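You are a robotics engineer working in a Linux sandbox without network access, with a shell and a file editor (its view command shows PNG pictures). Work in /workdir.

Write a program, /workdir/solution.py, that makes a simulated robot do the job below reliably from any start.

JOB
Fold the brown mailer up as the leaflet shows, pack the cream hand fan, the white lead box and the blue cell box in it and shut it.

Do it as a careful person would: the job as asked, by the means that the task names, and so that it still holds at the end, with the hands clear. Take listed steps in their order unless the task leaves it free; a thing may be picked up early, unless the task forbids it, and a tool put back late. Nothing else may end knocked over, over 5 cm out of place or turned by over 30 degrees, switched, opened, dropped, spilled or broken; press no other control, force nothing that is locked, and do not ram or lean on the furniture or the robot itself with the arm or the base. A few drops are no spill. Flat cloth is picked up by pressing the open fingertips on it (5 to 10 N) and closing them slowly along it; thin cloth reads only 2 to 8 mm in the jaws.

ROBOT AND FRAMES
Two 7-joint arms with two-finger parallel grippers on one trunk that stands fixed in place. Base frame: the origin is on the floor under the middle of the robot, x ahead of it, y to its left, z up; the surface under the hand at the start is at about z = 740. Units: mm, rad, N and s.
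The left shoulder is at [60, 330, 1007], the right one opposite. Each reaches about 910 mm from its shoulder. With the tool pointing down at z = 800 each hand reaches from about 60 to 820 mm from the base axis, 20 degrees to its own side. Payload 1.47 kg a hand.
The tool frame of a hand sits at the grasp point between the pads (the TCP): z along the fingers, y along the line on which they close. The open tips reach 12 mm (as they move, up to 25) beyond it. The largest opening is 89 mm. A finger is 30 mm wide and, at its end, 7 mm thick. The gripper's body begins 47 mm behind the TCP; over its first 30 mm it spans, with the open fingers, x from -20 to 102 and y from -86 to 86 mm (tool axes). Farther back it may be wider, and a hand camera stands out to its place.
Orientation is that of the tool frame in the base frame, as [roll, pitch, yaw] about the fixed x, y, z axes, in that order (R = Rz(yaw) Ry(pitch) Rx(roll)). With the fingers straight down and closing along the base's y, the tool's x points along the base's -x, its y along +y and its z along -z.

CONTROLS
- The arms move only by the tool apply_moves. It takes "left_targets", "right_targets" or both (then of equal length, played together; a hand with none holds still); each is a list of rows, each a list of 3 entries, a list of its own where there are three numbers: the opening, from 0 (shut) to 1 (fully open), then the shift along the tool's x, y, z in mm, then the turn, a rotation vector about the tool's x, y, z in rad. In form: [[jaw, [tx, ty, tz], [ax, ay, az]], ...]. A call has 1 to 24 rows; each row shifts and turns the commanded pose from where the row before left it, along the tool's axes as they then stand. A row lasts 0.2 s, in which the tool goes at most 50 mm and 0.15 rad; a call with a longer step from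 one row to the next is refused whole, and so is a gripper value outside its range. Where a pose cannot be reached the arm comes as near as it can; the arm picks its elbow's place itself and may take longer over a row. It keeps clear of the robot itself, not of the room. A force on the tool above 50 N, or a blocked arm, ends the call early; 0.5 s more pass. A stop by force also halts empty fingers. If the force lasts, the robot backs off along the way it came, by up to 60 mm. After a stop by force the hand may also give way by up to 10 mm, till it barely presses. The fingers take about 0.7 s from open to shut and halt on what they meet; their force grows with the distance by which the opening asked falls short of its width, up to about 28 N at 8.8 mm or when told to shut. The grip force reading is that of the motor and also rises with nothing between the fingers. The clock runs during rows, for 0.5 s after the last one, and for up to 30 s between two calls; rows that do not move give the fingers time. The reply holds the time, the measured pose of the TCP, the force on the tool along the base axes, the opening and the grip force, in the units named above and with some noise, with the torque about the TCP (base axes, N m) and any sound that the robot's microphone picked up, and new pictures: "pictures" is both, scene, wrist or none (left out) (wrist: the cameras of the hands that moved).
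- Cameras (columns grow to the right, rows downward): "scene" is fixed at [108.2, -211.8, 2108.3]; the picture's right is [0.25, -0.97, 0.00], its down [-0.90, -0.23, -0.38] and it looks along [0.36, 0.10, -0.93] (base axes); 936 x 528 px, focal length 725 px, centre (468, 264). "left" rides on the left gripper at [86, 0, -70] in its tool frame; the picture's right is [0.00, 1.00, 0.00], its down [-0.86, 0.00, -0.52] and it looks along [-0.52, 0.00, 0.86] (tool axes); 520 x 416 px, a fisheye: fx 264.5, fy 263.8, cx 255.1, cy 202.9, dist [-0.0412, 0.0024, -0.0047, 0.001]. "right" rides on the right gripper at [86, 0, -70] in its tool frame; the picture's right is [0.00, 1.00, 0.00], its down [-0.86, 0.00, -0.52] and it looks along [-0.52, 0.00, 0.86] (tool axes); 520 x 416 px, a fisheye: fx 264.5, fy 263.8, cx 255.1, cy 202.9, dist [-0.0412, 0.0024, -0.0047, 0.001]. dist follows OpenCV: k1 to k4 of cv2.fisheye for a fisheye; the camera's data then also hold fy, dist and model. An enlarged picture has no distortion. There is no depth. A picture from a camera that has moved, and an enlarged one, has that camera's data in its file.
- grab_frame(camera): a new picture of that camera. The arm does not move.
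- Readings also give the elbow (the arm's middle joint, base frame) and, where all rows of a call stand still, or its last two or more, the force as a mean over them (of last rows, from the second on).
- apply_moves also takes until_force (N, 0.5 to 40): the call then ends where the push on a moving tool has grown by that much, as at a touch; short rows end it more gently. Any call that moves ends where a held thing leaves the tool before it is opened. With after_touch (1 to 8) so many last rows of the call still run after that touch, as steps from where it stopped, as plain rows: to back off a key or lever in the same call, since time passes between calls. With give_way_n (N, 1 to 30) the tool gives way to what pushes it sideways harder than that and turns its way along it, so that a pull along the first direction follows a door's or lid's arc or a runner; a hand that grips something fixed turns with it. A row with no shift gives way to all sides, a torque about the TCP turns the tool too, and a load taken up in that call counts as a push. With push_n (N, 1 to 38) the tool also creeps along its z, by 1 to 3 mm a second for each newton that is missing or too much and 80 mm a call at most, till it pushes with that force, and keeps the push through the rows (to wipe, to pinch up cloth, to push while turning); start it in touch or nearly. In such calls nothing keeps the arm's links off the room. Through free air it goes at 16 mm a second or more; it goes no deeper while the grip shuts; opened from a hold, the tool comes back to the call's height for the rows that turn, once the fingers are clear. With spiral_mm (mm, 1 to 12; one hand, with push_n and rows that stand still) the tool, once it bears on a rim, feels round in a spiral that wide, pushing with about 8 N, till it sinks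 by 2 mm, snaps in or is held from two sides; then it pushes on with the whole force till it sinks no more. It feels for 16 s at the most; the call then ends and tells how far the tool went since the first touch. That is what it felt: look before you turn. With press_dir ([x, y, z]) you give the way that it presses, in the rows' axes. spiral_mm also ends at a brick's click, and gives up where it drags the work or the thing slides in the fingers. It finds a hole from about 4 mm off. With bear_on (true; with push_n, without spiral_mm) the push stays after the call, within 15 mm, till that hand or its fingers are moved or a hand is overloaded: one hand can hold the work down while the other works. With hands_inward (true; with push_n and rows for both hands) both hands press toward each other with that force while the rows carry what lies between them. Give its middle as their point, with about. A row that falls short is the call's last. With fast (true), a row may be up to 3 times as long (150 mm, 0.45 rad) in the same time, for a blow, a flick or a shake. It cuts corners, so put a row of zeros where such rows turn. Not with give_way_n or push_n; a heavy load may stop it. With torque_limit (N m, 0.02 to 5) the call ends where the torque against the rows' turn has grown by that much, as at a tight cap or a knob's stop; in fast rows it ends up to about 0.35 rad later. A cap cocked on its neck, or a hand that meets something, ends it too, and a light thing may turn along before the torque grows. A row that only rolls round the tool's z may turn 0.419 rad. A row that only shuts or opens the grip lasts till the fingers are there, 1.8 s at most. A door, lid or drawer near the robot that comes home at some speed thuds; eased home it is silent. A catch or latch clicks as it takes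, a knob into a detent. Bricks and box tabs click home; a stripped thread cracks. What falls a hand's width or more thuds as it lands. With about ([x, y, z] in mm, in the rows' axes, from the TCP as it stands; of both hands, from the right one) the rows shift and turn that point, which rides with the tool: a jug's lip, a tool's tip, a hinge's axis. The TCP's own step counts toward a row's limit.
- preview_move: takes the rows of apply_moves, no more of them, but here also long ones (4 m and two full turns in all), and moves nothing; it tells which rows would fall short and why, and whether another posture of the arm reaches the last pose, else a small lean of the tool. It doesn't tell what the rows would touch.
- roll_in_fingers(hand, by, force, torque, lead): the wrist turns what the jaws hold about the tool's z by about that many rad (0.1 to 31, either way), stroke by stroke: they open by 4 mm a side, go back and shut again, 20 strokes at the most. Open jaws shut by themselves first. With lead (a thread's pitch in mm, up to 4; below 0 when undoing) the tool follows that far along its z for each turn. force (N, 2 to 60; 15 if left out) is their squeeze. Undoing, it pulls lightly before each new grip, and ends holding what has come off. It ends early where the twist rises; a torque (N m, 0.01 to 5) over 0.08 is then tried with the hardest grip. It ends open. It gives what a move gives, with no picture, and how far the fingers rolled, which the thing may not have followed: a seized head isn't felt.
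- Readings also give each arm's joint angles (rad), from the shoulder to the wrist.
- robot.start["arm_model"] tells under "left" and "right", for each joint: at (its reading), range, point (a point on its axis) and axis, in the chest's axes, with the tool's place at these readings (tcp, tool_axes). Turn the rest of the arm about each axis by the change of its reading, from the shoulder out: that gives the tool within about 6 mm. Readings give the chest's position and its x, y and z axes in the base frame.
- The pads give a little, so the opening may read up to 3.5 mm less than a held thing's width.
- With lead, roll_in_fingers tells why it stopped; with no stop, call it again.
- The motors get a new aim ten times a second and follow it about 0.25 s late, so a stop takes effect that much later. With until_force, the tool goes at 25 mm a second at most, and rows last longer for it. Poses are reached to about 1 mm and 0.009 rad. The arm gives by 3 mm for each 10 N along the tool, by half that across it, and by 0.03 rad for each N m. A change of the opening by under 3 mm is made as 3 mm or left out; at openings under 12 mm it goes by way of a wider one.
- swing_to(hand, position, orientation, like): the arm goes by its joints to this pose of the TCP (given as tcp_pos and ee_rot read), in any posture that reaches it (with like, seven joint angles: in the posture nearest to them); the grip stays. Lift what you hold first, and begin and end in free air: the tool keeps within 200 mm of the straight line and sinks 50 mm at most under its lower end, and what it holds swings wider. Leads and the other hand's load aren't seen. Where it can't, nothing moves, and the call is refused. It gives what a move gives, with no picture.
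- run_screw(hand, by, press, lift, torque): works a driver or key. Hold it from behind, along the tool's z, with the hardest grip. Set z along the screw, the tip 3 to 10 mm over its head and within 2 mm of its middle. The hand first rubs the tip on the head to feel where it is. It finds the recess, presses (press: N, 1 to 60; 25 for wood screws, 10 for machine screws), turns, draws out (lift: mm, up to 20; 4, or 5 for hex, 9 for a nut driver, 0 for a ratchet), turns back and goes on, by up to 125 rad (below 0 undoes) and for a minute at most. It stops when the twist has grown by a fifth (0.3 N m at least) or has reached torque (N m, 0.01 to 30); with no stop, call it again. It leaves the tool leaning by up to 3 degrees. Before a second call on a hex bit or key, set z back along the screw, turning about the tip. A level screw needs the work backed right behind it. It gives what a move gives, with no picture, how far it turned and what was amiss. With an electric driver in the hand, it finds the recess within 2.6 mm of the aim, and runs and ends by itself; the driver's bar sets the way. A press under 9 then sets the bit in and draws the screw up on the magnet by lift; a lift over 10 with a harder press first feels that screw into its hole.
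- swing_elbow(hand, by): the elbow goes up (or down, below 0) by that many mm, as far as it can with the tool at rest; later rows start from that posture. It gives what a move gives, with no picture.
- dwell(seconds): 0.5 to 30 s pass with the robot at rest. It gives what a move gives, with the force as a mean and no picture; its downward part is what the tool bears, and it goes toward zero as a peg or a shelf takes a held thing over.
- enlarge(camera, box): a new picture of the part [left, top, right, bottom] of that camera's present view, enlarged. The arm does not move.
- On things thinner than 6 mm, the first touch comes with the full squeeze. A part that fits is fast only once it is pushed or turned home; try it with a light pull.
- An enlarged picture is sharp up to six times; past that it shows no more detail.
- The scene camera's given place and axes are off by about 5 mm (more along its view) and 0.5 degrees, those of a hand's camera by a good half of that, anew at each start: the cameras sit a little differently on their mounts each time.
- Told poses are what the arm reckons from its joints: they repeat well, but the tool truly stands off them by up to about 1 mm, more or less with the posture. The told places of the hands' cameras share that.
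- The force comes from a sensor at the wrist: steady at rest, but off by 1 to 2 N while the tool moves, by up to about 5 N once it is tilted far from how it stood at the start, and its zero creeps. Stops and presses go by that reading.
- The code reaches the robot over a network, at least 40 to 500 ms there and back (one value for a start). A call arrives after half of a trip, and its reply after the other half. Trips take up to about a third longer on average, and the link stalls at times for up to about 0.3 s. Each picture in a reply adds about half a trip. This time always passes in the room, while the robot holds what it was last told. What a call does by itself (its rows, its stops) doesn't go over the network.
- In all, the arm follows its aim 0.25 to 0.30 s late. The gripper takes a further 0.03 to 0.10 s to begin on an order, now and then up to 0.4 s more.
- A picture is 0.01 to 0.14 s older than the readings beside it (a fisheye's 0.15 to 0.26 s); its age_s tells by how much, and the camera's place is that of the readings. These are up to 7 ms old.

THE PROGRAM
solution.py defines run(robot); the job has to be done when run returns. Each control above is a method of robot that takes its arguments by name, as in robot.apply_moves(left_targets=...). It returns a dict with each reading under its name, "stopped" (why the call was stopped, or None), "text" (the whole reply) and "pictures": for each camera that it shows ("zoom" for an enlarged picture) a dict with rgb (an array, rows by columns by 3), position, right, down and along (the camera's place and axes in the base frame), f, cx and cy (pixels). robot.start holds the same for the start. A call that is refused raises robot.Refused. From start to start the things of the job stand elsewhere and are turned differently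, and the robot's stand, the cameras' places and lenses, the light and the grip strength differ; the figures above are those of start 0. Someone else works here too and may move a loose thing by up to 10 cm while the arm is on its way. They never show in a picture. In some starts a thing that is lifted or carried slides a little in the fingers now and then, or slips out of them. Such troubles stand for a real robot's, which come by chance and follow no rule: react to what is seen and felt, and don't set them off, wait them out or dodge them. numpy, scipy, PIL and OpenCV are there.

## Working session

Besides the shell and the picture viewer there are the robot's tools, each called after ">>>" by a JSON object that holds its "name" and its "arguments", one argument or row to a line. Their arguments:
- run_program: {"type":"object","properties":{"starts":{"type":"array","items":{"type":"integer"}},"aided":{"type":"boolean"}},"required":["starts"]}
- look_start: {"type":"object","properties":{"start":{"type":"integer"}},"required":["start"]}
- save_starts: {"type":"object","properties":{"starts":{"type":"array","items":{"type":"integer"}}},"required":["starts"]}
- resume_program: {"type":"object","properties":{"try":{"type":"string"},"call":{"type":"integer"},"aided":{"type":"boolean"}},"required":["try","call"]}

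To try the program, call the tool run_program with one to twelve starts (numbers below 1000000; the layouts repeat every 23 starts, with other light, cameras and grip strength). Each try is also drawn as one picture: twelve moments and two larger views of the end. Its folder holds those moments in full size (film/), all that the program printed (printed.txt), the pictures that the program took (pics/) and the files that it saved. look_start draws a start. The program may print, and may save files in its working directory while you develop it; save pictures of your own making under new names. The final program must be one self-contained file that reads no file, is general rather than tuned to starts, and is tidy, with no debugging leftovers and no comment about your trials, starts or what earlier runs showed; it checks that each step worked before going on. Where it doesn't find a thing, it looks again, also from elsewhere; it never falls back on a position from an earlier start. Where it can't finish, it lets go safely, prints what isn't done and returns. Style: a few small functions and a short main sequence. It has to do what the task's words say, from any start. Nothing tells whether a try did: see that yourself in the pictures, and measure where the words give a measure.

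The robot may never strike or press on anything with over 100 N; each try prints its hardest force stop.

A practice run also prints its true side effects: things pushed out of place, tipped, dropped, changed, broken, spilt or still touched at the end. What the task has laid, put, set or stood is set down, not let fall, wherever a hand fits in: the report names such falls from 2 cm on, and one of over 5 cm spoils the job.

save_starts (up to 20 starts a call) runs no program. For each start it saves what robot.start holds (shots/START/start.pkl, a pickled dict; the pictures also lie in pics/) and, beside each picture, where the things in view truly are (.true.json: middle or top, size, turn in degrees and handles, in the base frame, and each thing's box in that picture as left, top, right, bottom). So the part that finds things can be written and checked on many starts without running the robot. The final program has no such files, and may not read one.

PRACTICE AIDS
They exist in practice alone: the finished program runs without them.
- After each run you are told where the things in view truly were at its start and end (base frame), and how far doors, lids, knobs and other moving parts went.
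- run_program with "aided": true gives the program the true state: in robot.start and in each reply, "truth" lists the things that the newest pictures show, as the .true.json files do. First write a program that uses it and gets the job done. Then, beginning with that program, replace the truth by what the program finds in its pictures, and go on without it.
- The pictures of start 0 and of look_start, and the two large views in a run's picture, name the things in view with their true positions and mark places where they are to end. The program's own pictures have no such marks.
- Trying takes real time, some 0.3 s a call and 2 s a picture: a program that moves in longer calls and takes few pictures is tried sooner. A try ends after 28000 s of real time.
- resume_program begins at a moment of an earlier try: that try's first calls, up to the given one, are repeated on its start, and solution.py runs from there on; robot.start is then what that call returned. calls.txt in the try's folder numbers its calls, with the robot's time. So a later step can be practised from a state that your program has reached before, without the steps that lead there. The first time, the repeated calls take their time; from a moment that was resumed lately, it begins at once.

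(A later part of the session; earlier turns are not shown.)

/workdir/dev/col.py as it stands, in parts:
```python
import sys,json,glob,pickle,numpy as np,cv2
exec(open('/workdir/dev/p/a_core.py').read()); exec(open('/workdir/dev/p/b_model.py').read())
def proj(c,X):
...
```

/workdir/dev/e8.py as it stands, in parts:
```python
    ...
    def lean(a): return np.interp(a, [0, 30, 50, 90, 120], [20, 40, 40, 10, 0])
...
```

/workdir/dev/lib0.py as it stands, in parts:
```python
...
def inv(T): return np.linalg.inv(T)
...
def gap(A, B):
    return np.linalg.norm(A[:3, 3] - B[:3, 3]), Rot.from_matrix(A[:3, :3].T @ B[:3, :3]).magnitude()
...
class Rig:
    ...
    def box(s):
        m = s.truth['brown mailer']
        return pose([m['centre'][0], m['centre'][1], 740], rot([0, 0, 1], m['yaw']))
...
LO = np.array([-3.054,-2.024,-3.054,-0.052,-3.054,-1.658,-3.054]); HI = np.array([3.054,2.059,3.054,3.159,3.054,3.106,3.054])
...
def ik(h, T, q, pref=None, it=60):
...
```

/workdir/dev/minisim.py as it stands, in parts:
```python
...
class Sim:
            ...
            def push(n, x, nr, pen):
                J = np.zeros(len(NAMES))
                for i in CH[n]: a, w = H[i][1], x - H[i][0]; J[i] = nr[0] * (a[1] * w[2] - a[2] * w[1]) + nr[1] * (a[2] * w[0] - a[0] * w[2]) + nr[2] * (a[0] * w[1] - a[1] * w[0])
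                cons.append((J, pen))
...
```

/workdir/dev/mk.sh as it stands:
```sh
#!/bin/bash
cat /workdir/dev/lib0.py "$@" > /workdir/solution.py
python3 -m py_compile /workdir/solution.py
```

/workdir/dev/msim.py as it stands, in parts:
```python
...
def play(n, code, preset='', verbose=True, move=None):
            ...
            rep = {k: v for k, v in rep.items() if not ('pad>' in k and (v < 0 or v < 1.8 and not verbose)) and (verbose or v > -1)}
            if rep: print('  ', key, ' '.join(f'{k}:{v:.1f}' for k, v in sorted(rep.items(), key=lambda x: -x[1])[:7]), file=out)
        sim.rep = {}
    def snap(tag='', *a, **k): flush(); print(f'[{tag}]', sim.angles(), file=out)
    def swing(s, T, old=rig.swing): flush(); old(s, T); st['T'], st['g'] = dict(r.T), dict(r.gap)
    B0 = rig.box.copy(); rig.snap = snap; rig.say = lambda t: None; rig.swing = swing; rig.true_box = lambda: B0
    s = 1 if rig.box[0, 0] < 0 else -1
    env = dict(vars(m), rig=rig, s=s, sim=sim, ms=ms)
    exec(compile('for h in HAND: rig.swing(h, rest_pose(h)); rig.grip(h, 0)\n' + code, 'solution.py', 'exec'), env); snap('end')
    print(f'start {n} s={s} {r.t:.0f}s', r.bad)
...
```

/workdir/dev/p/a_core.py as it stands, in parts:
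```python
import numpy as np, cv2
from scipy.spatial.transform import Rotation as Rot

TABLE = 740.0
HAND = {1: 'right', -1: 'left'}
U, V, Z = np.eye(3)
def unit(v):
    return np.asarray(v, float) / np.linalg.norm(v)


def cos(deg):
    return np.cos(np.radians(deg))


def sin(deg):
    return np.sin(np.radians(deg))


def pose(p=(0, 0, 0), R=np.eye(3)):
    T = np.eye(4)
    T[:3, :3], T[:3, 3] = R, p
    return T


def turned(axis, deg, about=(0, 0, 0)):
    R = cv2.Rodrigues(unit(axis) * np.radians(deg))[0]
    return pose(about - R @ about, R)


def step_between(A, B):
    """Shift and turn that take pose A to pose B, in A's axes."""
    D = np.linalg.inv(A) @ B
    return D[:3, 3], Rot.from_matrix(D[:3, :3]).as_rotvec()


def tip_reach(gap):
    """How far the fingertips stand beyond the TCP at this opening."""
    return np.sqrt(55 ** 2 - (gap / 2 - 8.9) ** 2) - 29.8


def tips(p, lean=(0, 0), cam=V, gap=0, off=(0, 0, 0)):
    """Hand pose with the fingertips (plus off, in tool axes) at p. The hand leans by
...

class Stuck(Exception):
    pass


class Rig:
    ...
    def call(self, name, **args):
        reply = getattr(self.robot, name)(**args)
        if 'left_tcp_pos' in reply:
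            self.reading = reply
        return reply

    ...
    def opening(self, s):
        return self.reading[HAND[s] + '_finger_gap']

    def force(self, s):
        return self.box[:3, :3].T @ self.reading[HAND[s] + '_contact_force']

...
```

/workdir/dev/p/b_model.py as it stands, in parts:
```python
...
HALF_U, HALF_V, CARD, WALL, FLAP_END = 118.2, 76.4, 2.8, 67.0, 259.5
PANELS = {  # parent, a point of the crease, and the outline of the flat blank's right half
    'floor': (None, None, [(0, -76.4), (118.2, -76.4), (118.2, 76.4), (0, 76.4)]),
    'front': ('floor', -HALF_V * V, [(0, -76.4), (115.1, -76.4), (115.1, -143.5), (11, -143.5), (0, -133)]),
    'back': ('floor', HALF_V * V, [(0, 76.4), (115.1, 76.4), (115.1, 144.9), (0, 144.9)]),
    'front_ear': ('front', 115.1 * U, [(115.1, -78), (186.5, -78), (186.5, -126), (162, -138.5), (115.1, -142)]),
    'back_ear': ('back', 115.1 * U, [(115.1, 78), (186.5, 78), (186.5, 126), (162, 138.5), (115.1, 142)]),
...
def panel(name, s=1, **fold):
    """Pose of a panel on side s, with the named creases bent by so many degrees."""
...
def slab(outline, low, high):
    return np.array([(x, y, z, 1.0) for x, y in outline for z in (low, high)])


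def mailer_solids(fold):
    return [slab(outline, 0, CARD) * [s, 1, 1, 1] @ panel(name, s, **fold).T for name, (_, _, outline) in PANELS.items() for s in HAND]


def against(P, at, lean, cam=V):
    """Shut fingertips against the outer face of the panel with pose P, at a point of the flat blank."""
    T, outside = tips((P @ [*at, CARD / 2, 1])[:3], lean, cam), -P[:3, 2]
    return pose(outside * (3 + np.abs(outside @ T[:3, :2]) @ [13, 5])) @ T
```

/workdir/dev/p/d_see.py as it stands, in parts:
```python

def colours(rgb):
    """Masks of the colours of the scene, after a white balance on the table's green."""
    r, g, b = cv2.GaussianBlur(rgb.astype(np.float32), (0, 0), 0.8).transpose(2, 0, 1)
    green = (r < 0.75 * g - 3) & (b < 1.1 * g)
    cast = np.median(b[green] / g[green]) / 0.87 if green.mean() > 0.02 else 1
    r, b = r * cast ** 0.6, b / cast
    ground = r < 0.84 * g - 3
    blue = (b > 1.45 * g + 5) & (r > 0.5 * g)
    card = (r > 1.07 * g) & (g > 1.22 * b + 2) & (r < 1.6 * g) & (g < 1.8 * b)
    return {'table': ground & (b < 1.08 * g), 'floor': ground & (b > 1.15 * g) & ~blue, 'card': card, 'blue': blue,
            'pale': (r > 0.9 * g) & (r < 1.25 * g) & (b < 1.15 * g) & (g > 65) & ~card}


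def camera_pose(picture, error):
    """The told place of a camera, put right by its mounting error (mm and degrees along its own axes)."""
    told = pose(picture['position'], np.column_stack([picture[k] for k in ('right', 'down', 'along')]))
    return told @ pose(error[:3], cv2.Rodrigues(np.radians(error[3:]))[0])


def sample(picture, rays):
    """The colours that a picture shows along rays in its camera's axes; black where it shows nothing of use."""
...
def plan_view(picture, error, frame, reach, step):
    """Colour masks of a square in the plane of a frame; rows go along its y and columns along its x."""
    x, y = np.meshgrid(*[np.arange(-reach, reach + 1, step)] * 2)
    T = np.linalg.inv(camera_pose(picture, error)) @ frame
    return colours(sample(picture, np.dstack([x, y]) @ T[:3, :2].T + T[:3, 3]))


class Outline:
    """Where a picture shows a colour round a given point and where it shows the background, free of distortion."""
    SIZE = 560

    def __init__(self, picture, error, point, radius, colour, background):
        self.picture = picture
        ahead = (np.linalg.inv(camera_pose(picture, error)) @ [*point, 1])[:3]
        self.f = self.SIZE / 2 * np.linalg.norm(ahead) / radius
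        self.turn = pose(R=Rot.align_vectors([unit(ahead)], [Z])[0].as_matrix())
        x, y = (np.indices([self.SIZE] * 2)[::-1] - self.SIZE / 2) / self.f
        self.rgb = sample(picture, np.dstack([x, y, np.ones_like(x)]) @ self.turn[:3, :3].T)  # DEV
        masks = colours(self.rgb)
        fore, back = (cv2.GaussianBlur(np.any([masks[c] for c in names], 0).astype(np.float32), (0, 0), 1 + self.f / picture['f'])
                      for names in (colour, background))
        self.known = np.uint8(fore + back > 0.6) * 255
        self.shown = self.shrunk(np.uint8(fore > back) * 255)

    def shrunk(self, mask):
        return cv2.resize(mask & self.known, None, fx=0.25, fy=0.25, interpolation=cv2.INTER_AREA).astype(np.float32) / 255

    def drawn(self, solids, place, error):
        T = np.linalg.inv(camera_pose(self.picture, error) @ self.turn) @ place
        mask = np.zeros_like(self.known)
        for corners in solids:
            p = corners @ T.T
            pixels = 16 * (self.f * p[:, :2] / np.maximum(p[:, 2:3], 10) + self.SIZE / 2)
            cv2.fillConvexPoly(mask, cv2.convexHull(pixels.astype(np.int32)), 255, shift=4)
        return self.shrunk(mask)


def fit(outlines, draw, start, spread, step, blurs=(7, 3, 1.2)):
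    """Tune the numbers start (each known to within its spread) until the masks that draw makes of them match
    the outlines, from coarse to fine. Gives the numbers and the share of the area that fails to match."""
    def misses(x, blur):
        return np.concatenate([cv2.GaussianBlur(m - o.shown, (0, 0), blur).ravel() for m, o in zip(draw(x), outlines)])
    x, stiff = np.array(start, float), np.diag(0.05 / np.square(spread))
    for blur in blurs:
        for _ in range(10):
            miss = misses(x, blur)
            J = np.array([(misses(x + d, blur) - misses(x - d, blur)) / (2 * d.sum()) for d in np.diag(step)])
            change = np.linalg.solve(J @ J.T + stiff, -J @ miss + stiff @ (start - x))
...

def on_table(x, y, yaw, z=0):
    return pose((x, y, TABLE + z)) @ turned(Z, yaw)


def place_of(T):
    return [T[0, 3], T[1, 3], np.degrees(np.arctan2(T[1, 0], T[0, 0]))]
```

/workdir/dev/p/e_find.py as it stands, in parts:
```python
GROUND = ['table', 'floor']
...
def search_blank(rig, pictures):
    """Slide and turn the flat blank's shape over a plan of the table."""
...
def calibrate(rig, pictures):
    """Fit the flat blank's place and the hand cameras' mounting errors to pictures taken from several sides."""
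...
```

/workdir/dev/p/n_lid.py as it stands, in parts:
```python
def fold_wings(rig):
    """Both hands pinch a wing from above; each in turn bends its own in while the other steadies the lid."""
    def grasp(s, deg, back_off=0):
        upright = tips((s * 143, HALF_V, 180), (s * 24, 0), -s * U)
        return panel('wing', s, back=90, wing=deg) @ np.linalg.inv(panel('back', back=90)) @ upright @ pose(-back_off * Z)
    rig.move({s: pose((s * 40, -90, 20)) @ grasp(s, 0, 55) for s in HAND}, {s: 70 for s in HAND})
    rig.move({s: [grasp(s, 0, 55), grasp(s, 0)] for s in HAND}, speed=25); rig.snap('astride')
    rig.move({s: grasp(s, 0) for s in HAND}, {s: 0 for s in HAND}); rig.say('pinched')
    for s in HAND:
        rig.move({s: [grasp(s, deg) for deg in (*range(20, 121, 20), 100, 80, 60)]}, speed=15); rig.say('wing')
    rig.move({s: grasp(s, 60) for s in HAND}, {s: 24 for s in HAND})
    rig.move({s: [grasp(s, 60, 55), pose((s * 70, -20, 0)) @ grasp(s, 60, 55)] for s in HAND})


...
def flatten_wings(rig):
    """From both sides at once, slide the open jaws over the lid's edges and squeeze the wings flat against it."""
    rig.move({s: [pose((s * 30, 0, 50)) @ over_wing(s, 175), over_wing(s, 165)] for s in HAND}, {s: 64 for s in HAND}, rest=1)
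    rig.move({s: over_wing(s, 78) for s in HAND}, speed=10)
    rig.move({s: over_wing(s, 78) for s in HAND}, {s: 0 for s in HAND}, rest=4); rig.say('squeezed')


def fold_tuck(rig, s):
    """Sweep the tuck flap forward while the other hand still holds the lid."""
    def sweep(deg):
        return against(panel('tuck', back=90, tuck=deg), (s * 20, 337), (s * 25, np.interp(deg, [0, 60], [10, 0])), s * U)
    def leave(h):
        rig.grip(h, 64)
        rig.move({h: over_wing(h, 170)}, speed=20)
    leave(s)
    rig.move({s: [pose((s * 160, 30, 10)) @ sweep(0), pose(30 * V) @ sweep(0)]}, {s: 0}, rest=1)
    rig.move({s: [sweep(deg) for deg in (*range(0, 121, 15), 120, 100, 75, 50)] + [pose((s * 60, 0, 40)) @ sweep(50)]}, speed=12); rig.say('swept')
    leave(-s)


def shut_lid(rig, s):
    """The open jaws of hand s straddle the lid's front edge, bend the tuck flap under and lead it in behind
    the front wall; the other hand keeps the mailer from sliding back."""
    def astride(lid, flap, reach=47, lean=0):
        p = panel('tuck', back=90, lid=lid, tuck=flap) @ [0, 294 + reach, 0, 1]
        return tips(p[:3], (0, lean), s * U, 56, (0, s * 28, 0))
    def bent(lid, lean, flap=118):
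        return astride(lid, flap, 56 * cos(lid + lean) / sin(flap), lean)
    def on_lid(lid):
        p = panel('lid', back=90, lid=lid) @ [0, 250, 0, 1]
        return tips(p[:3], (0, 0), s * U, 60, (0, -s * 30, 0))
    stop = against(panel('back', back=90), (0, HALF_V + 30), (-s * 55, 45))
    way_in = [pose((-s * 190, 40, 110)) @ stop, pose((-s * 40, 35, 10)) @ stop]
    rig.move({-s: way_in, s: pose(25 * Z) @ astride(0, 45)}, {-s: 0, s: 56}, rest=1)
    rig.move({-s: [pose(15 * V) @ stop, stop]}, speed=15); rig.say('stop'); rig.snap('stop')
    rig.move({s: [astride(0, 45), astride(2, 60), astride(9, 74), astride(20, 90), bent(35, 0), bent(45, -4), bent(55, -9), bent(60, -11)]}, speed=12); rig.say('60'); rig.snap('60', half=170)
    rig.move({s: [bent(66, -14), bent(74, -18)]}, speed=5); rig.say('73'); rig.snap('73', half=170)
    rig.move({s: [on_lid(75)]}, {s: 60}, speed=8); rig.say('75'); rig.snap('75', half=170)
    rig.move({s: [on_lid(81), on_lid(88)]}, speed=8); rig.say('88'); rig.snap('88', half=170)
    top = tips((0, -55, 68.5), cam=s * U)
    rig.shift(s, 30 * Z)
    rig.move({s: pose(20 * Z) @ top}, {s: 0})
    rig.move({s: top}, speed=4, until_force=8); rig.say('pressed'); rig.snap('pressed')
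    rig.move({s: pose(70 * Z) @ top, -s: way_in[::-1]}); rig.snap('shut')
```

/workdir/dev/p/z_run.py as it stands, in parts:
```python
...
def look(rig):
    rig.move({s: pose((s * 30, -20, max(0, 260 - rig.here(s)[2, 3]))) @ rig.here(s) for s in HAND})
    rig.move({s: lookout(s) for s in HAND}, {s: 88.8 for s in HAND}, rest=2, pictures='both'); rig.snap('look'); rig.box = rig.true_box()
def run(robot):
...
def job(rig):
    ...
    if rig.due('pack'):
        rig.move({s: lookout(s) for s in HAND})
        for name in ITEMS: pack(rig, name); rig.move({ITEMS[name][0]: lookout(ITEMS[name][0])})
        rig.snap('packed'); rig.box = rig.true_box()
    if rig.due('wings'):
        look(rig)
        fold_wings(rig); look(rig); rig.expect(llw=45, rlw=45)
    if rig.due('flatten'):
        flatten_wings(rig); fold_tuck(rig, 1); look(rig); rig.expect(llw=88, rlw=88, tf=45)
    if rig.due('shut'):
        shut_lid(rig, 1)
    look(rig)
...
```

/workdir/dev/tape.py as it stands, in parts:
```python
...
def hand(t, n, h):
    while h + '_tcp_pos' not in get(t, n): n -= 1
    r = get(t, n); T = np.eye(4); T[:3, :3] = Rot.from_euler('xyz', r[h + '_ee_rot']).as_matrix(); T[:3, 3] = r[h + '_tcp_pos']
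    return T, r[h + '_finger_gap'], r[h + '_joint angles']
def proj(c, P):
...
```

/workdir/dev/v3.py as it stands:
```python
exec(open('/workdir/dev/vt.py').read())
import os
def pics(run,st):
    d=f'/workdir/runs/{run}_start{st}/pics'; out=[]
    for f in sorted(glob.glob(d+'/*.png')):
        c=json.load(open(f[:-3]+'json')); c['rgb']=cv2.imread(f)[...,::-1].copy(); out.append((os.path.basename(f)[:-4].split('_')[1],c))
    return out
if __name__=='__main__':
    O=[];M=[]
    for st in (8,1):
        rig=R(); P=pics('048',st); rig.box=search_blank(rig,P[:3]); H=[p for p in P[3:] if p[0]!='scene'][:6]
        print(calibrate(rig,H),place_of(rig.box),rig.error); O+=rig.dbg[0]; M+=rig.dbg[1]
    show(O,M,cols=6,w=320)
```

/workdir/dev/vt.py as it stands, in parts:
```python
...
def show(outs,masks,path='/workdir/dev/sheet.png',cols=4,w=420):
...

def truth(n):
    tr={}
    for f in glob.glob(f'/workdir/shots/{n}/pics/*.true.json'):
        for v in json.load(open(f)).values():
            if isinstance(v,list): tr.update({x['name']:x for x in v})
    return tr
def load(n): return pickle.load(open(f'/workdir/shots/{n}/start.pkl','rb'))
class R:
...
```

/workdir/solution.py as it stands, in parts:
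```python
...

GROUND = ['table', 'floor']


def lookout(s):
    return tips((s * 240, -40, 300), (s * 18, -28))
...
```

View /workdir/dev/sheet.png

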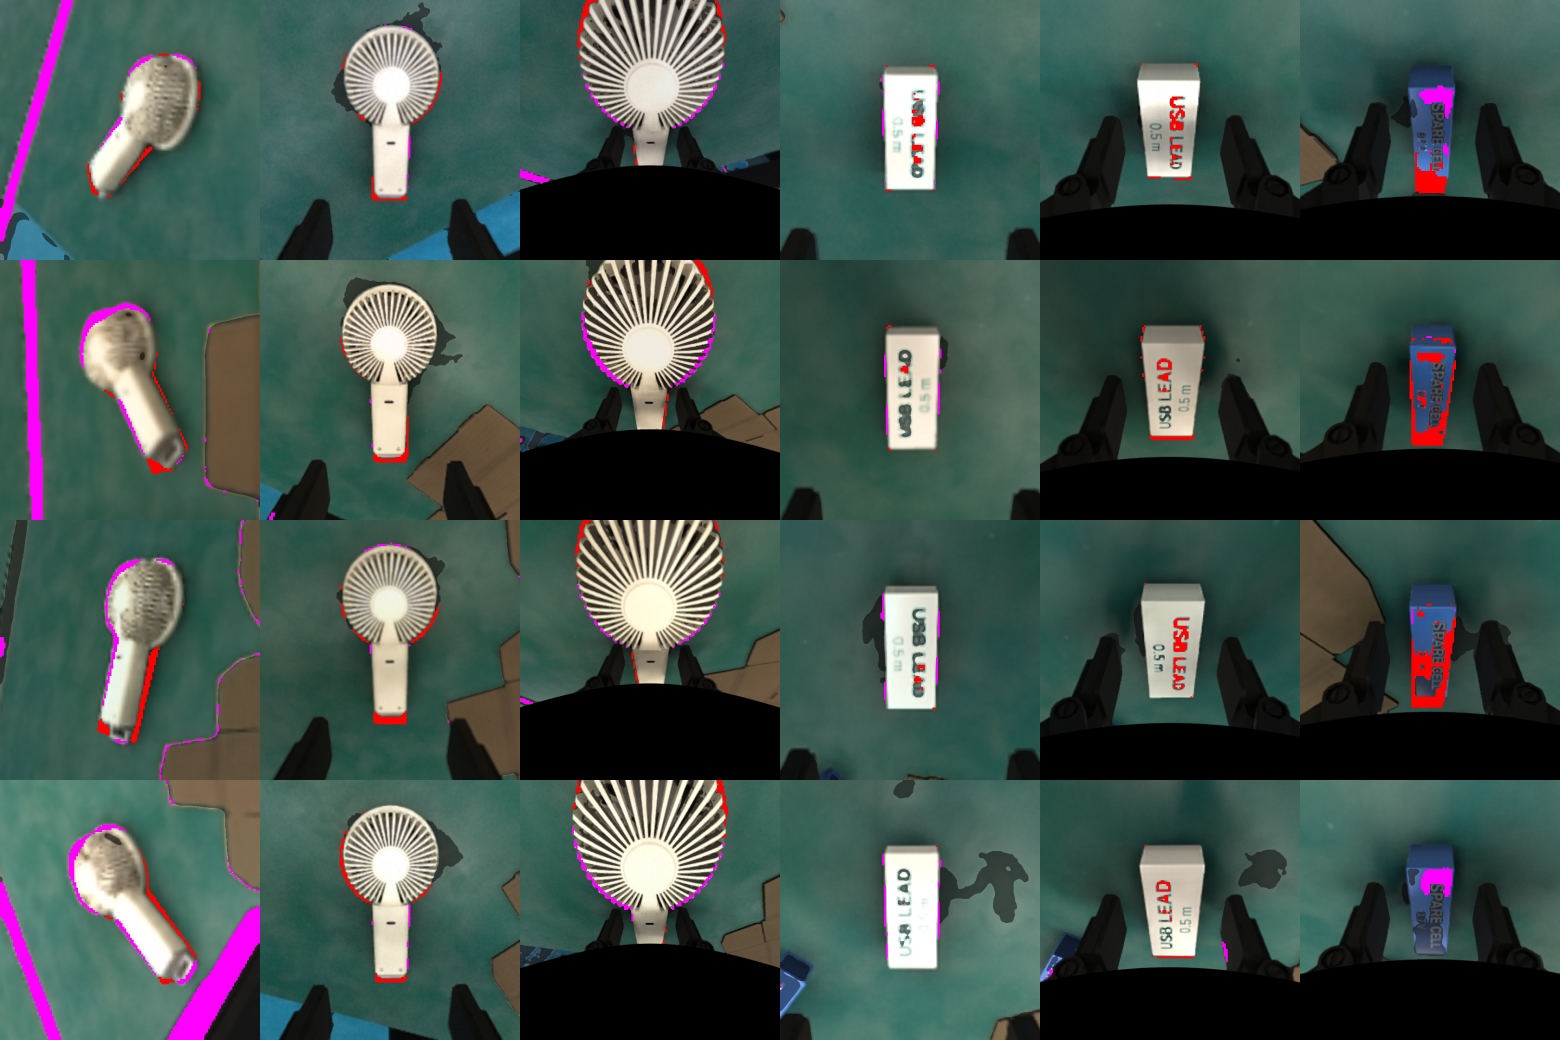

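```bash
cd /workdir && cat > dev/v6.py <<'E'
exec(open('/workdir/dev/v3.py').read().split('if __name__')[0])
np.set_printoptions(precision=2)
for st in (0,1,6,8):
    P=pics('048',st); H=[p for p in P[3:] if p[0]!='scene']; m=truth(st)['blue cell box']
    for n,p in (H[3],H[10],H[11]):
        def at(F,xs,ys):
            x,y=np.meshgrid(xs,ys); T=np.linalg.inv(camera_pose(p,np.zeros(6)))@F
            c=sample(p,np.dstack([x,y])@T[:3,:2].T+T[:3,3]).reshape(-1,3).astype(float); c=c[c.sum(1)>30]
            if len(c)<5: return ''
            return f"G{np.median(c[:,1]):.0f} r/g{np.percentile(c[:,0]/(c[:,1]+.1),[5,50,95])} b/g{np.percentile(c[:,2]/(c[:,1]+.1),[5,50,95])}"
        fl=p['rgb'].reshape(-1,3).astype(float); fl=fl[(fl[:,2]>1.15*fl[:,1])&(fl[:,0]<0.8*fl[:,1])&(fl[:,1]>25)]
        print(st,at(on_table(*m['centre'][:2],m['yaw'],22),np.arange(-30,30.),np.arange(-7,7.)),'| floor',len(fl),np.percentile(fl[:,0]/fl[:,1],[5,50,95]),np.percentile(fl[:,2]/fl[:,1],[5,50,95]))
E
python3 dev/v6.py; python3 - <<'E'
import json,glob
for f in glob.glob('/workdir/shots/0/pics/*scene.true.json'):
    for v in json.load(open(f)).values():
        if isinstance(v,list):
            for x in v:
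                if 'mailer' not in x['name']: print(x)
E
```

```text
0 G184 r/g[0.76 0.84 0.92] b/g[1.06 1.27 1.44] | floor 15825 [0.33 0.45 0.75] [1.16 1.21 1.25]
0 G134 r/g[0.55 0.64 0.88] b/g[1.13 1.56 1.69] | floor 10109 [0.31 0.46 0.69] [1.17 1.23 1.67]
0 G114 r/g[0.62 0.71 0.93] b/g[1.09 1.51 1.62] | floor 5545 [0.53 0.64 0.76] [1.3  1.57 1.69]
1 G161 r/g[0.8  0.85 0.93] b/g[1.12 1.31 1.4 ] | floor 8472 [0.32 0.41 0.61] [1.15 1.18 1.27]
1 G113 r/g[0.54 0.61 0.9 ] b/g[1.13 1.55 1.63] | floor 6108 [0.35 0.46 0.7 ] [1.16 1.18 1.62]
1 G80 r/g[0.52 0.67 0.97] b/g[1.05 1.53 1.64] | floor 5688 [0.49 0.63 0.75] [1.31 1.54 1.65]
6 G150 r/g[0.63 0.72 0.86] b/g[1.16 1.42 1.59] | floor 23226 [0.31 0.41 0.69] [1.16 1.2  1.24]
6 G105 r/g[0.56 0.65 0.88] b/g[1.12 1.48 1.65] | floor 6375 [0.29 0.39 0.69] [1.18 1.22 1.64]
6 G104 r/g[0.57 0.8  0.93] b/g[1.06 1.34 1.64] | floor 5267 [0.49 0.63 0.78] [1.26 1.55 1.69]
8 G174 r/g[0.61 0.68 0.89] b/g[1.02 1.39 1.51] | floor 30089 [0.33 0.39 0.59] [1.16 1.2  1.23]
8 G141 r/g[0.59 0.73 0.94] b/g[1.08 1.44 1.64] | floor 9192 [0.35 0.51 0.72] [1.16 1.2  1.62]
8 G100 r/g[0.57 0.81 0.98] b/g[1.04 1.4  1.66] | floor 5200 [0.53 0.66 0.78] [1.31 1.54 1.68]
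{'name': 'cream hand fan', 'centre': [517.0, 300.0, 761.0], 'size': [92.0, 189.0, 42.0], 'yaw': -126.0, 'tilt': 4, 'foot_top_z': [733.0, 789.0], 'handles': [[488.0, 322.0, 756.0]], 'box': [232, 249, 293, 309]}
{'name': 'white lead box', 'centre': [481.0, -487.0, 750.0], 'size': [74.0, 30.0, 20.0], 'yaw': -179.0, 'tilt': 0, 'foot_top_z': [740.0, 760.0], 'box': [643, 381, 665, 417]}
{'name': 'blue cell box', 'centre': [610.0, -476.0, 751.0], 'size': [74.0, 22.0, 22.0], 'yaw': -173.0, 'tilt': 0, 'foot_top_z': [740.0, 762.0], 'box': [653, 311, 669, 347]}
```

```bash
cd /workdir && python3 - <<'E'
f='dev/p/d_see.py'; t=open(f).read()
t=t.replace("""    ground = r < 0.84 * g - 3
    blue = (b > 1.45 * g + 5) & (r > 0.5 * g)
""","""    blue = (b > 1.15 * g + 4) & (b + r > 1.95 * g)
    ground = (r < 0.84 * g - 3) & (b + r < 1.9 * g)
""").replace("'floor': ground & (b > 1.15 * g) & ~blue","'floor': ground & (b > 1.12 * g)").replace("(b < 1.15 * g) & (g > 65) & ~card","(g > 65) & ~card & ~blue")
t=t.replace("'pale': (r > 0.9 * g)","'pale': (r > 0.88 * g)")
open(f,'w').write(t)
E
cat > dev/v5.py <<'E'
exec(open('/workdir/dev/v3.py').read().split('if __name__')[0])
def bar(x0,x1,w,lo,h): return slab([(x,y) for x in (x0,x1) for y in (-w/2,w/2)],lo,h)
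def disc(c,r,lo,hi): return slab([(c+r*cos(a),r*sin(a)) for a in range(0,360,15)],lo,hi)
outs=[];E=[];T=[];O=[];M=[]
for st in (0,1,6,8):
    rig=R(); P=pics('048',st); rig.box=search_blank(rig,P[:3]); H=[p for p in P[3:] if p[0]!='scene']; tr=truth(st)
    calibrate(rig,H[:6]); m=tr['cream hand fan']
    for n,p in (H[2],H[3],H[6],H[7]): outs+=[Outline(p,rig.error[n],m['centre'],130,['pale'],GROUND)]; E+=[rig.error[n]]; T+=[on_table(*m['centre'][:2],m['yaw']+90)]
    m=tr['blue cell box']; x0=[*m['centre'][:2],m['yaw']]; S=[bar(-37,37,22,0,22)]
    for n,p in (H[3],H[10],H[11]):
        o=Outline(p,rig.error[n],m['centre'],80,['blue','pale'],GROUND); draw=lambda x:[o.drawn(S,on_table(*x),rig.error[n])]
        x,miss=fit([o],draw,np.add(x0,[8,-8,10]),[30,30,30],[1,1,1]); print('  cell',x-x0,round(miss,2),end='')
        if p is H[11][1]: O+=[o]; M+=draw(x)
    print()
def draw(x):
    S=[np.vstack([disc(x[0],x[1],x[2],x[3]),disc(x[0],x[4],0,x[5])]),bar(x[6],10,x[7],x[8],x[9])]; return [o.drawn(S,t,e) for o,e,t in zip(outs,E,T)]
x,miss=fit(outs,draw,[48.5,46,6,24,30,42,-90,36,6,30],[5]*10,[1]*10,(3,1.2)); print(x,miss)
show(outs[:12]+O,draw(x)[:12]+M,cols=8,w=220)
E
python3 dev/v5.py
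```

```text
  cell [ 1.5 -0.1  0.2] 0.04  cell [ 0.2 -0.8  0.2] 0.06  cell [ 0.1 -1.   0.3] 0.05
  cell [-0.1  1.5 -0.6] 0.04  cell [ 1.7 -0.4 -0.7] 0.06  cell [ 0.6  0.3 -0.7] 0.09
  cell [ 1.5  0.6 -0.1] 0.08  cell [ 1.  -0.1 -0.1] 0.05  cell [ 1.2  0.2 -0.2] 0.05
  cell [-0.7  1.2 -1.1] 0.13  cell [ 1.3 -0.6 -0.7] 0.05  cell [ 0.9 -0.6 -0.6] 0.06
[ 50.   48.    4.    7.7  35.7  40.8 -86.2  38.4   4.   22.3] 0.064220965
```

View /workdir/dev/sheet.png

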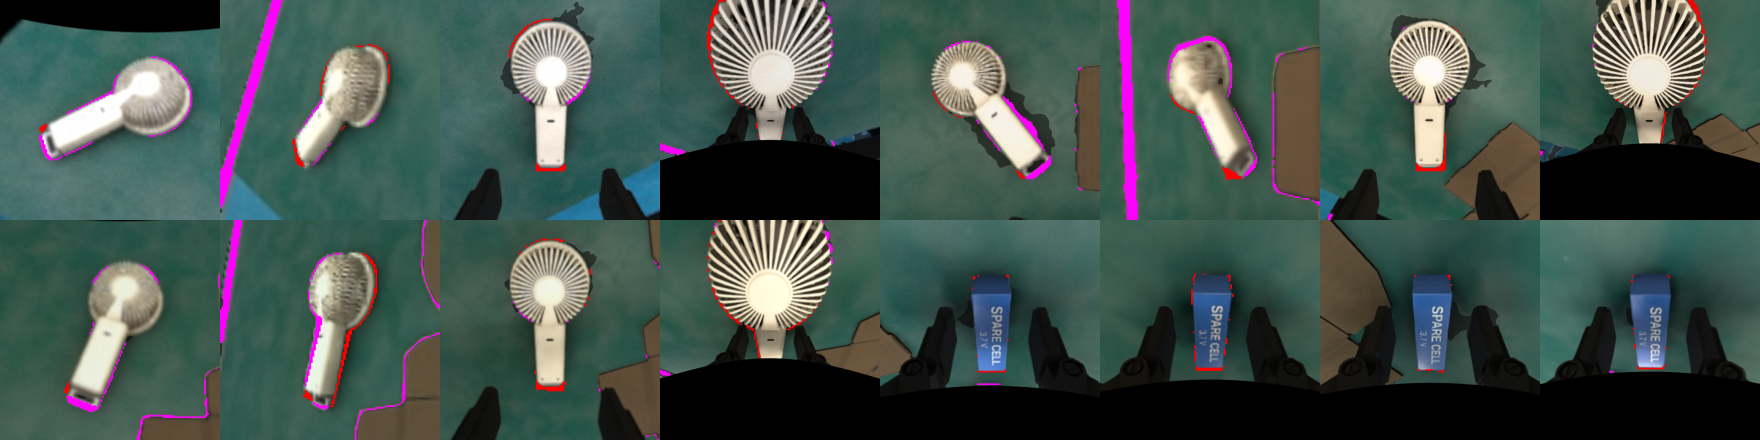

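```bash
cd /workdir && mkdir -p dev/old/p048 && cp dev/p/*.py dev/old/p048/ && python3 - <<'E'
f='dev/p/a_core.py'; t=open(f).read()
t=t[:t.index('class Stuck')]+'''def on_table(x, y, yaw, z=0):
    return pose((x, y, TABLE + z)) @ turned(Z, yaw)


def place_of(T):
    return [T[0, 3], T[1, 3], np.degrees(np.arctan2(T[1, 0], T[0, 0]))]


def between(A, B, share):
    shift, turn = step_between(A, B)
    return A @ pose(shift * share, Rot.from_rotvec(turn * share).as_matrix())


class Stuck(Exception):
    """A step has not worked."""


class Rig:
    """Both arms, moved by poses in the mailer's frame, and all that is known of the scene."""

    def __init__(self, robot):
        self.robot, self.reading = robot, robot.start
        self.aim = {s: self.measured(s) for s in HAND}
        self.gap = {s: self.opening(s) for s in HAND}
        self.error = {camera: np.zeros(6) for camera in ('scene', 'left', 'right')}
        self.box, self.edge, self.fold, self.items, self.clicks = on_table(430, 0, -90), None, {}, {}, 0

    def call(self, name, **args):
        self.reading = getattr(self.robot, name)(**args)
        self.clicks += str(self.reading.get('heard')).count('click')

    def pictures(self):
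        return sorted(self.reading['pictures'].items())

    def measured(self, s):
        r, h = self.reading, HAND[s]
        return pose(r[h + '_tcp_pos'], Rot.from_euler('xyz', r[h + '_ee_rot']).as_matrix())

    def here(self, s):
        return np.linalg.inv(self.box) @ self.aim[s]

    def opening(self, s):
        return self.reading[HAND[s] + '_finger_gap']

    def force(self, s):
        return self.box[:3, :3].T @ self.reading[HAND[s] + '_contact_force']

    def attempt(self, paths, gaps=None, speed=45, turn=0.14, rest=0, **options):
        """Take the hands through their lists of poses, all in step. Tells whether they got there."""
        paths = {s: [self.box @ T for T in (p if isinstance(p, list) else [p])] for s, p in paths.items()}
        self.gap.update(gaps or {})
        ways = {s: [self.aim[s]] for s in paths}
        for i in range(max(map(len, paths.values()))):
            legs = {s: (ways[s][-1], p[min(i, len(p) - 1)]) for s, p in paths.items()}
            n = int(max(np.max(np.linalg.norm(step_between(*leg), axis=1) / [speed, turn]) for leg in legs.values()) + 0.999) or 1
            for s, leg in legs.items():
                ways[s] += [between(*leg, k / n) for k in range(1, n + 1)]
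        ways = {s: way + way[-1:] * rest for s, way in ways.items()}
        last = len(ways[s]) - 1
        for first in range(0, last, 24):
            parts = {s: way[first:first + 25] for s, way in ways.items()}
            rows = {HAND[s] + '_targets': [[min(1.0, self.gap[s] / OPEN), *(x.tolist() for x in step_between(A, B))]
                                           for A, B in zip(part, part[1:])] for s, part in parts.items()}
            self.call('apply_moves', **rows, **{k: v for k, v in options.items() if k != 'pictures' or first + 24 >= last})
            off = max(np.linalg.norm(step_between(part[-1], self.measured(s))[0]) for s, part in parts.items())
            short = self.reading['stopped'] or 'out of reach' in self.reading['text'] and off > 6
            for s, part in parts.items():
                self.aim[s] = self.measured(s) if short or 'push_n' in options else part[-1]
            if short:
                return False
        return True

    def move(self, paths, gaps=None, **options):
        if not self.attempt(paths, gaps, **options):
            raise Stuck(self.reading['stopped'] or 'an arm falls short of its aim')

    def shift(self, s, d, **options):
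        self.move({s: pose(d) @ self.here(s)}, **options)

    def grip(self, s, gap):
        self.attempt({s: self.here(s)}, {s: gap})
        return self.opening(s)

    def bear(self, s, T, force, rest):
        self.attempt({s: T}, rest=rest, push_n=force, bear_on=True, press_dir=(-self.aim[s][2, :3]).tolist())

    def press(self, s, T, force=15, braced=(0, 0, 0)):
        """Bring the tips down to T and keep bearing on what lies there, braced against a coming push."""
        self.move({s: pose(4 * Z) @ T}, speed=12)
        self.bear(s, self.here(s), force, 4)
        self.bear(s, pose((self.force(s) - braced) * [0.45, 0.45, 0]) @ self.here(s), force, 2)

    def lift(self, s, d):
        """Leave a contact; the arm's give is then gone from its reading."""
        self.shift(s, d)
        self.aim[s] = self.measured(s)

    def swing(self, s, T):
        """Go to T by the joints, into a posture with the elbow up and the wrist unwound."""
        T = self.box @ T
        aside = np.arctan2(T[1, 3] + 330 * s, T[0, 3] - 60)
        self.call('swing_to', hand=HAND[s], position=T[:3, 3].tolist(), like=[s * aside + 0.2, 0.1, -0.2, 2.1, 0, 1.0, aside],
                  orientation=Rot.from_matrix(T[:3, :3]).as_euler('xyz').tolist())
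        self.aim[s] = self.measured(s)
'''
t=t.replace("TABLE = 740.0\n","TABLE, OPEN = 740.0, 88.8\n")
open(f,'w').write(t)

f='dev/p/d_see.py'; t=open(f).read()
t=t[:t.index('class Outline')]+'''class Outline:
    """Where a picture shows a colour, and where the background, round the given solids; free of distortion."""
    SIZE = 560

    def __init__(self, picture, error, solids, colour, background):
        corners = np.vstack(solids) @ np.linalg.inv(camera_pose(picture, error)).T
        ahead = (corners.min(0) + corners.max(0))[:3] / 2
        radius = np.linalg.norm(corners[:, :3] - ahead, axis=1).max() + 40
        self.picture, self.f = picture, self.SIZE / 2 * np.linalg.norm(ahead) / radius
        self.turn = pose(R=Rot.align_vectors([unit(ahead)], [Z])[0].as_matrix())
        x, y = (np.indices([self.SIZE] * 2)[::-1] - self.SIZE / 2) / self.f
        masks = colours(sample(picture, np.dstack([x, y, np.ones_like(x)]) @ self.turn[:3, :3].T))
        self.rgb = sample(picture, np.dstack([x, y, np.ones_like(x)]) @ self.turn[:3, :3].T)  # DEV
        fore, back = (cv2.GaussianBlur(np.any([masks[c] for c in names], 0).astype(np.float32), (0, 0), 1 + self.f / picture['f'])
                      for names in (colour, background))
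        self.known = np.uint8(fore + back > 0.6) * 255
        self.shown = self.shrunk(np.uint8(fore > back) * 255)

    def shrunk(self, mask):
        return cv2.resize(mask & self.known, None, fx=0.25, fy=0.25, interpolation=cv2.INTER_AREA).astype(np.float32) / 255

    def drawn(self, solids, error):
        T, mask = np.linalg.inv(camera_pose(self.picture, error) @ self.turn), np.zeros_like(self.known)
        for corners in solids:
            p = corners @ T.T
            pixels = 16 * (self.f * p[:, :2] / np.maximum(p[:, 2:3], 10) + self.SIZE / 2)
            cv2.fillConvexPoly(mask, cv2.convexHull(pixels.astype(np.int32)), 255, shift=4)
        return mask


def fit(pictures, colour, background, model, unknowns):
    """Tune the unknowns (each a first guess, its spread and a small step) from coarse to fine, until the solids that
    model makes of them match the pictures. Gives the values, the share of the area that misses and the share in view."""
    def masks(x):
        solids, errors = model(x)
        return [o.drawn(solids, errors[camera]) for o, (camera, _) in zip(outlines, pictures)]

    def misses(x, blur):
        return np.concatenate([cv2.GaussianBlur(o.shrunk(m) - o.shown, (0, 0), blur).ravel() for o, m in zip(outlines, masks(x))])

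    guess, spread, step = np.array(unknowns, float).T
    x, stiff, (solids, errors) = guess.copy(), np.diag(0.05 / spread ** 2), model(guess)
    outlines = [Outline(picture, errors[camera], solids, colour, background) for camera, picture in pictures]
    for blur in (7, 3, 1.2):
        for _ in range(10):
            J = np.array([(misses(x + d, blur) - misses(x - d, blur)) / (2 * d.sum()) for d in np.diag(step)])
            change = np.linalg.solve(J @ J.T + stiff, stiff @ (guess - x) - J @ misses(x, blur))
            size = np.abs(change / step).max() / blur
            x += change / max(1, size / 3)
            if size < 0.08:
                break
    whole = masks(x)
    seen = [o.shrunk(m) for o, m in zip(outlines, whole)]
    fit.last = outlines, seen  # DEV
    wrong = sum((np.abs(m - o.shown) * cv2.dilate(m, np.ones((13, 13)))).sum() for o, m in zip(outlines, seen))
    return x, (wrong + 1) / (np.sum(seen) + 1), np.sum(seen) / (np.count_nonzero(whole) / 16 + 1)


def lying(T, turn_step):
    """The unknowns of a thing that lies on the table near T."""
    return list(zip(place_of(T), (50, 50, 30), (1.5, 1.5, turn_step)))
'''
t=t.replace("def colours(rgb):","GROUND = ['table', 'floor']\n\n\ndef colours(rgb):")
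open(f,'w').write(t)

f='dev/p/b_model.py'; t=open(f).read()
t=t.replace('''def mailer_solids(fold):
    return [slab(outline, 0, CARD) * [s, 1, 1, 1] @ panel(name, s, **fold).T for name, (_, _, outline) in PANELS.items() for s in HAND]
''','''def mailer_solids(place, **fold):
    return [slab(outline, 0, CARD) * [s, 1, 1, 1] @ (place @ panel(name, s, **fold)).T
            for name, (_, _, outline) in PANELS.items() for s in HAND]
''')
t+='''

def bar(first, last, width, low, high):
    return slab([(x, y) for x in (first, last) for y in (-width / 2, width / 2)], low, high)


def disc(x, radius, low, high):
    return slab([(x + radius * cos(a), radius * sin(a)) for a in range(0, 360, 15)], low, high)


# Hand, colours, convex solids, the grip (along the item, width, height of the tips) and the place in the mailer (u, v, turn, lean).
Item = namedtuple('Item', 'hand colours solids along width height berth')
ITEMS = {
    'cream hand fan': Item(-1, ['pale'], [np.vstack([disc(49.5, 47, 3, 8), disc(49.5, 35, 0, 41)]),
                                          np.vstack([bar(-93, 10, 36, 2, 8), bar(-76, 10, 36, 8, 28)])], -18, 36, 8, (-10, 6, 210, -9)),
    'white lead box': Item(1, ['pale'], [bar(-37, 37, 30, 0, 20)], 0, 30, 11, (56, -47, 0, -15)),
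    'blue cell box': Item(1, ['blue', 'pale'], [bar(-37, 37, 22, 0, 22)], 8, 22, 11, (57, -4, 17, 0))}


def item_solids(name, place):
    return [corners @ place.T for corners in ITEMS[name].solids]
'''
open(f,'w').write(t)
f='dev/p/a_core.py'; t=open(f).read()
t=t.replace("import numpy as np, cv2\n",'"""Folds the brown mailer, packs the fan and the two small boxes in it and shuts it."""\nfrom collections import namedtuple\n\nimport cv2\nimport numpy as np\n')
open(f,'w').write(t)
E
cat > dev/p/e_find.py <<'E'


def lookout(s):
    return tips((s * 240, -40, 300), (s * 18, -28))


def outer_lookout(s):
    return tips((s * 190, 20, 300), (s * 8, 0), s * U)


def inner_lookout(s):
    return tips((s * 270, 40, 190), (s * 25, 0), 0.3 * V - s * U)


def view_from(rig, where, pictures='wrist'):
    """Raise both hands, take them to these lookouts, or as near as they come, and give the pictures."""
    low = {s: pose((s * 30, -20, 260 - rig.here(s)[2, 3])) @ rig.here(s) for s in HAND if rig.here(s)[2, 3] < 200}
    if low:
        rig.attempt(low)
    rig.attempt({s: where(s) for s in HAND})
    rig.move({s: rig.here(s) for s in HAND}, {s: OPEN for s in HAND}, pictures=pictures)
    return rig.pictures()


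def votes(rig, pictures, frame, reach, step, plus, minus):
    """A plan of the table in which the pictures vote for the colours plus and against the colours minus."""
    plans = [plan_view(picture, rig.error[camera], frame, reach, step) for camera, picture in pictures]
    return np.sign(sum(np.float32(np.any([m[c] for c in plus], 0)) - np.any([m[c] for c in minus], 0) for m in plans))


def footprint(solids, reach, step):
    mask = np.zeros([2 * reach // step + 1] * 2, np.uint8)
    for corners in solids:
        cv2.fillConvexPoly(mask, cv2.convexHull(np.int32((corners[:, :2] + reach) / step + 0.5)), 1)
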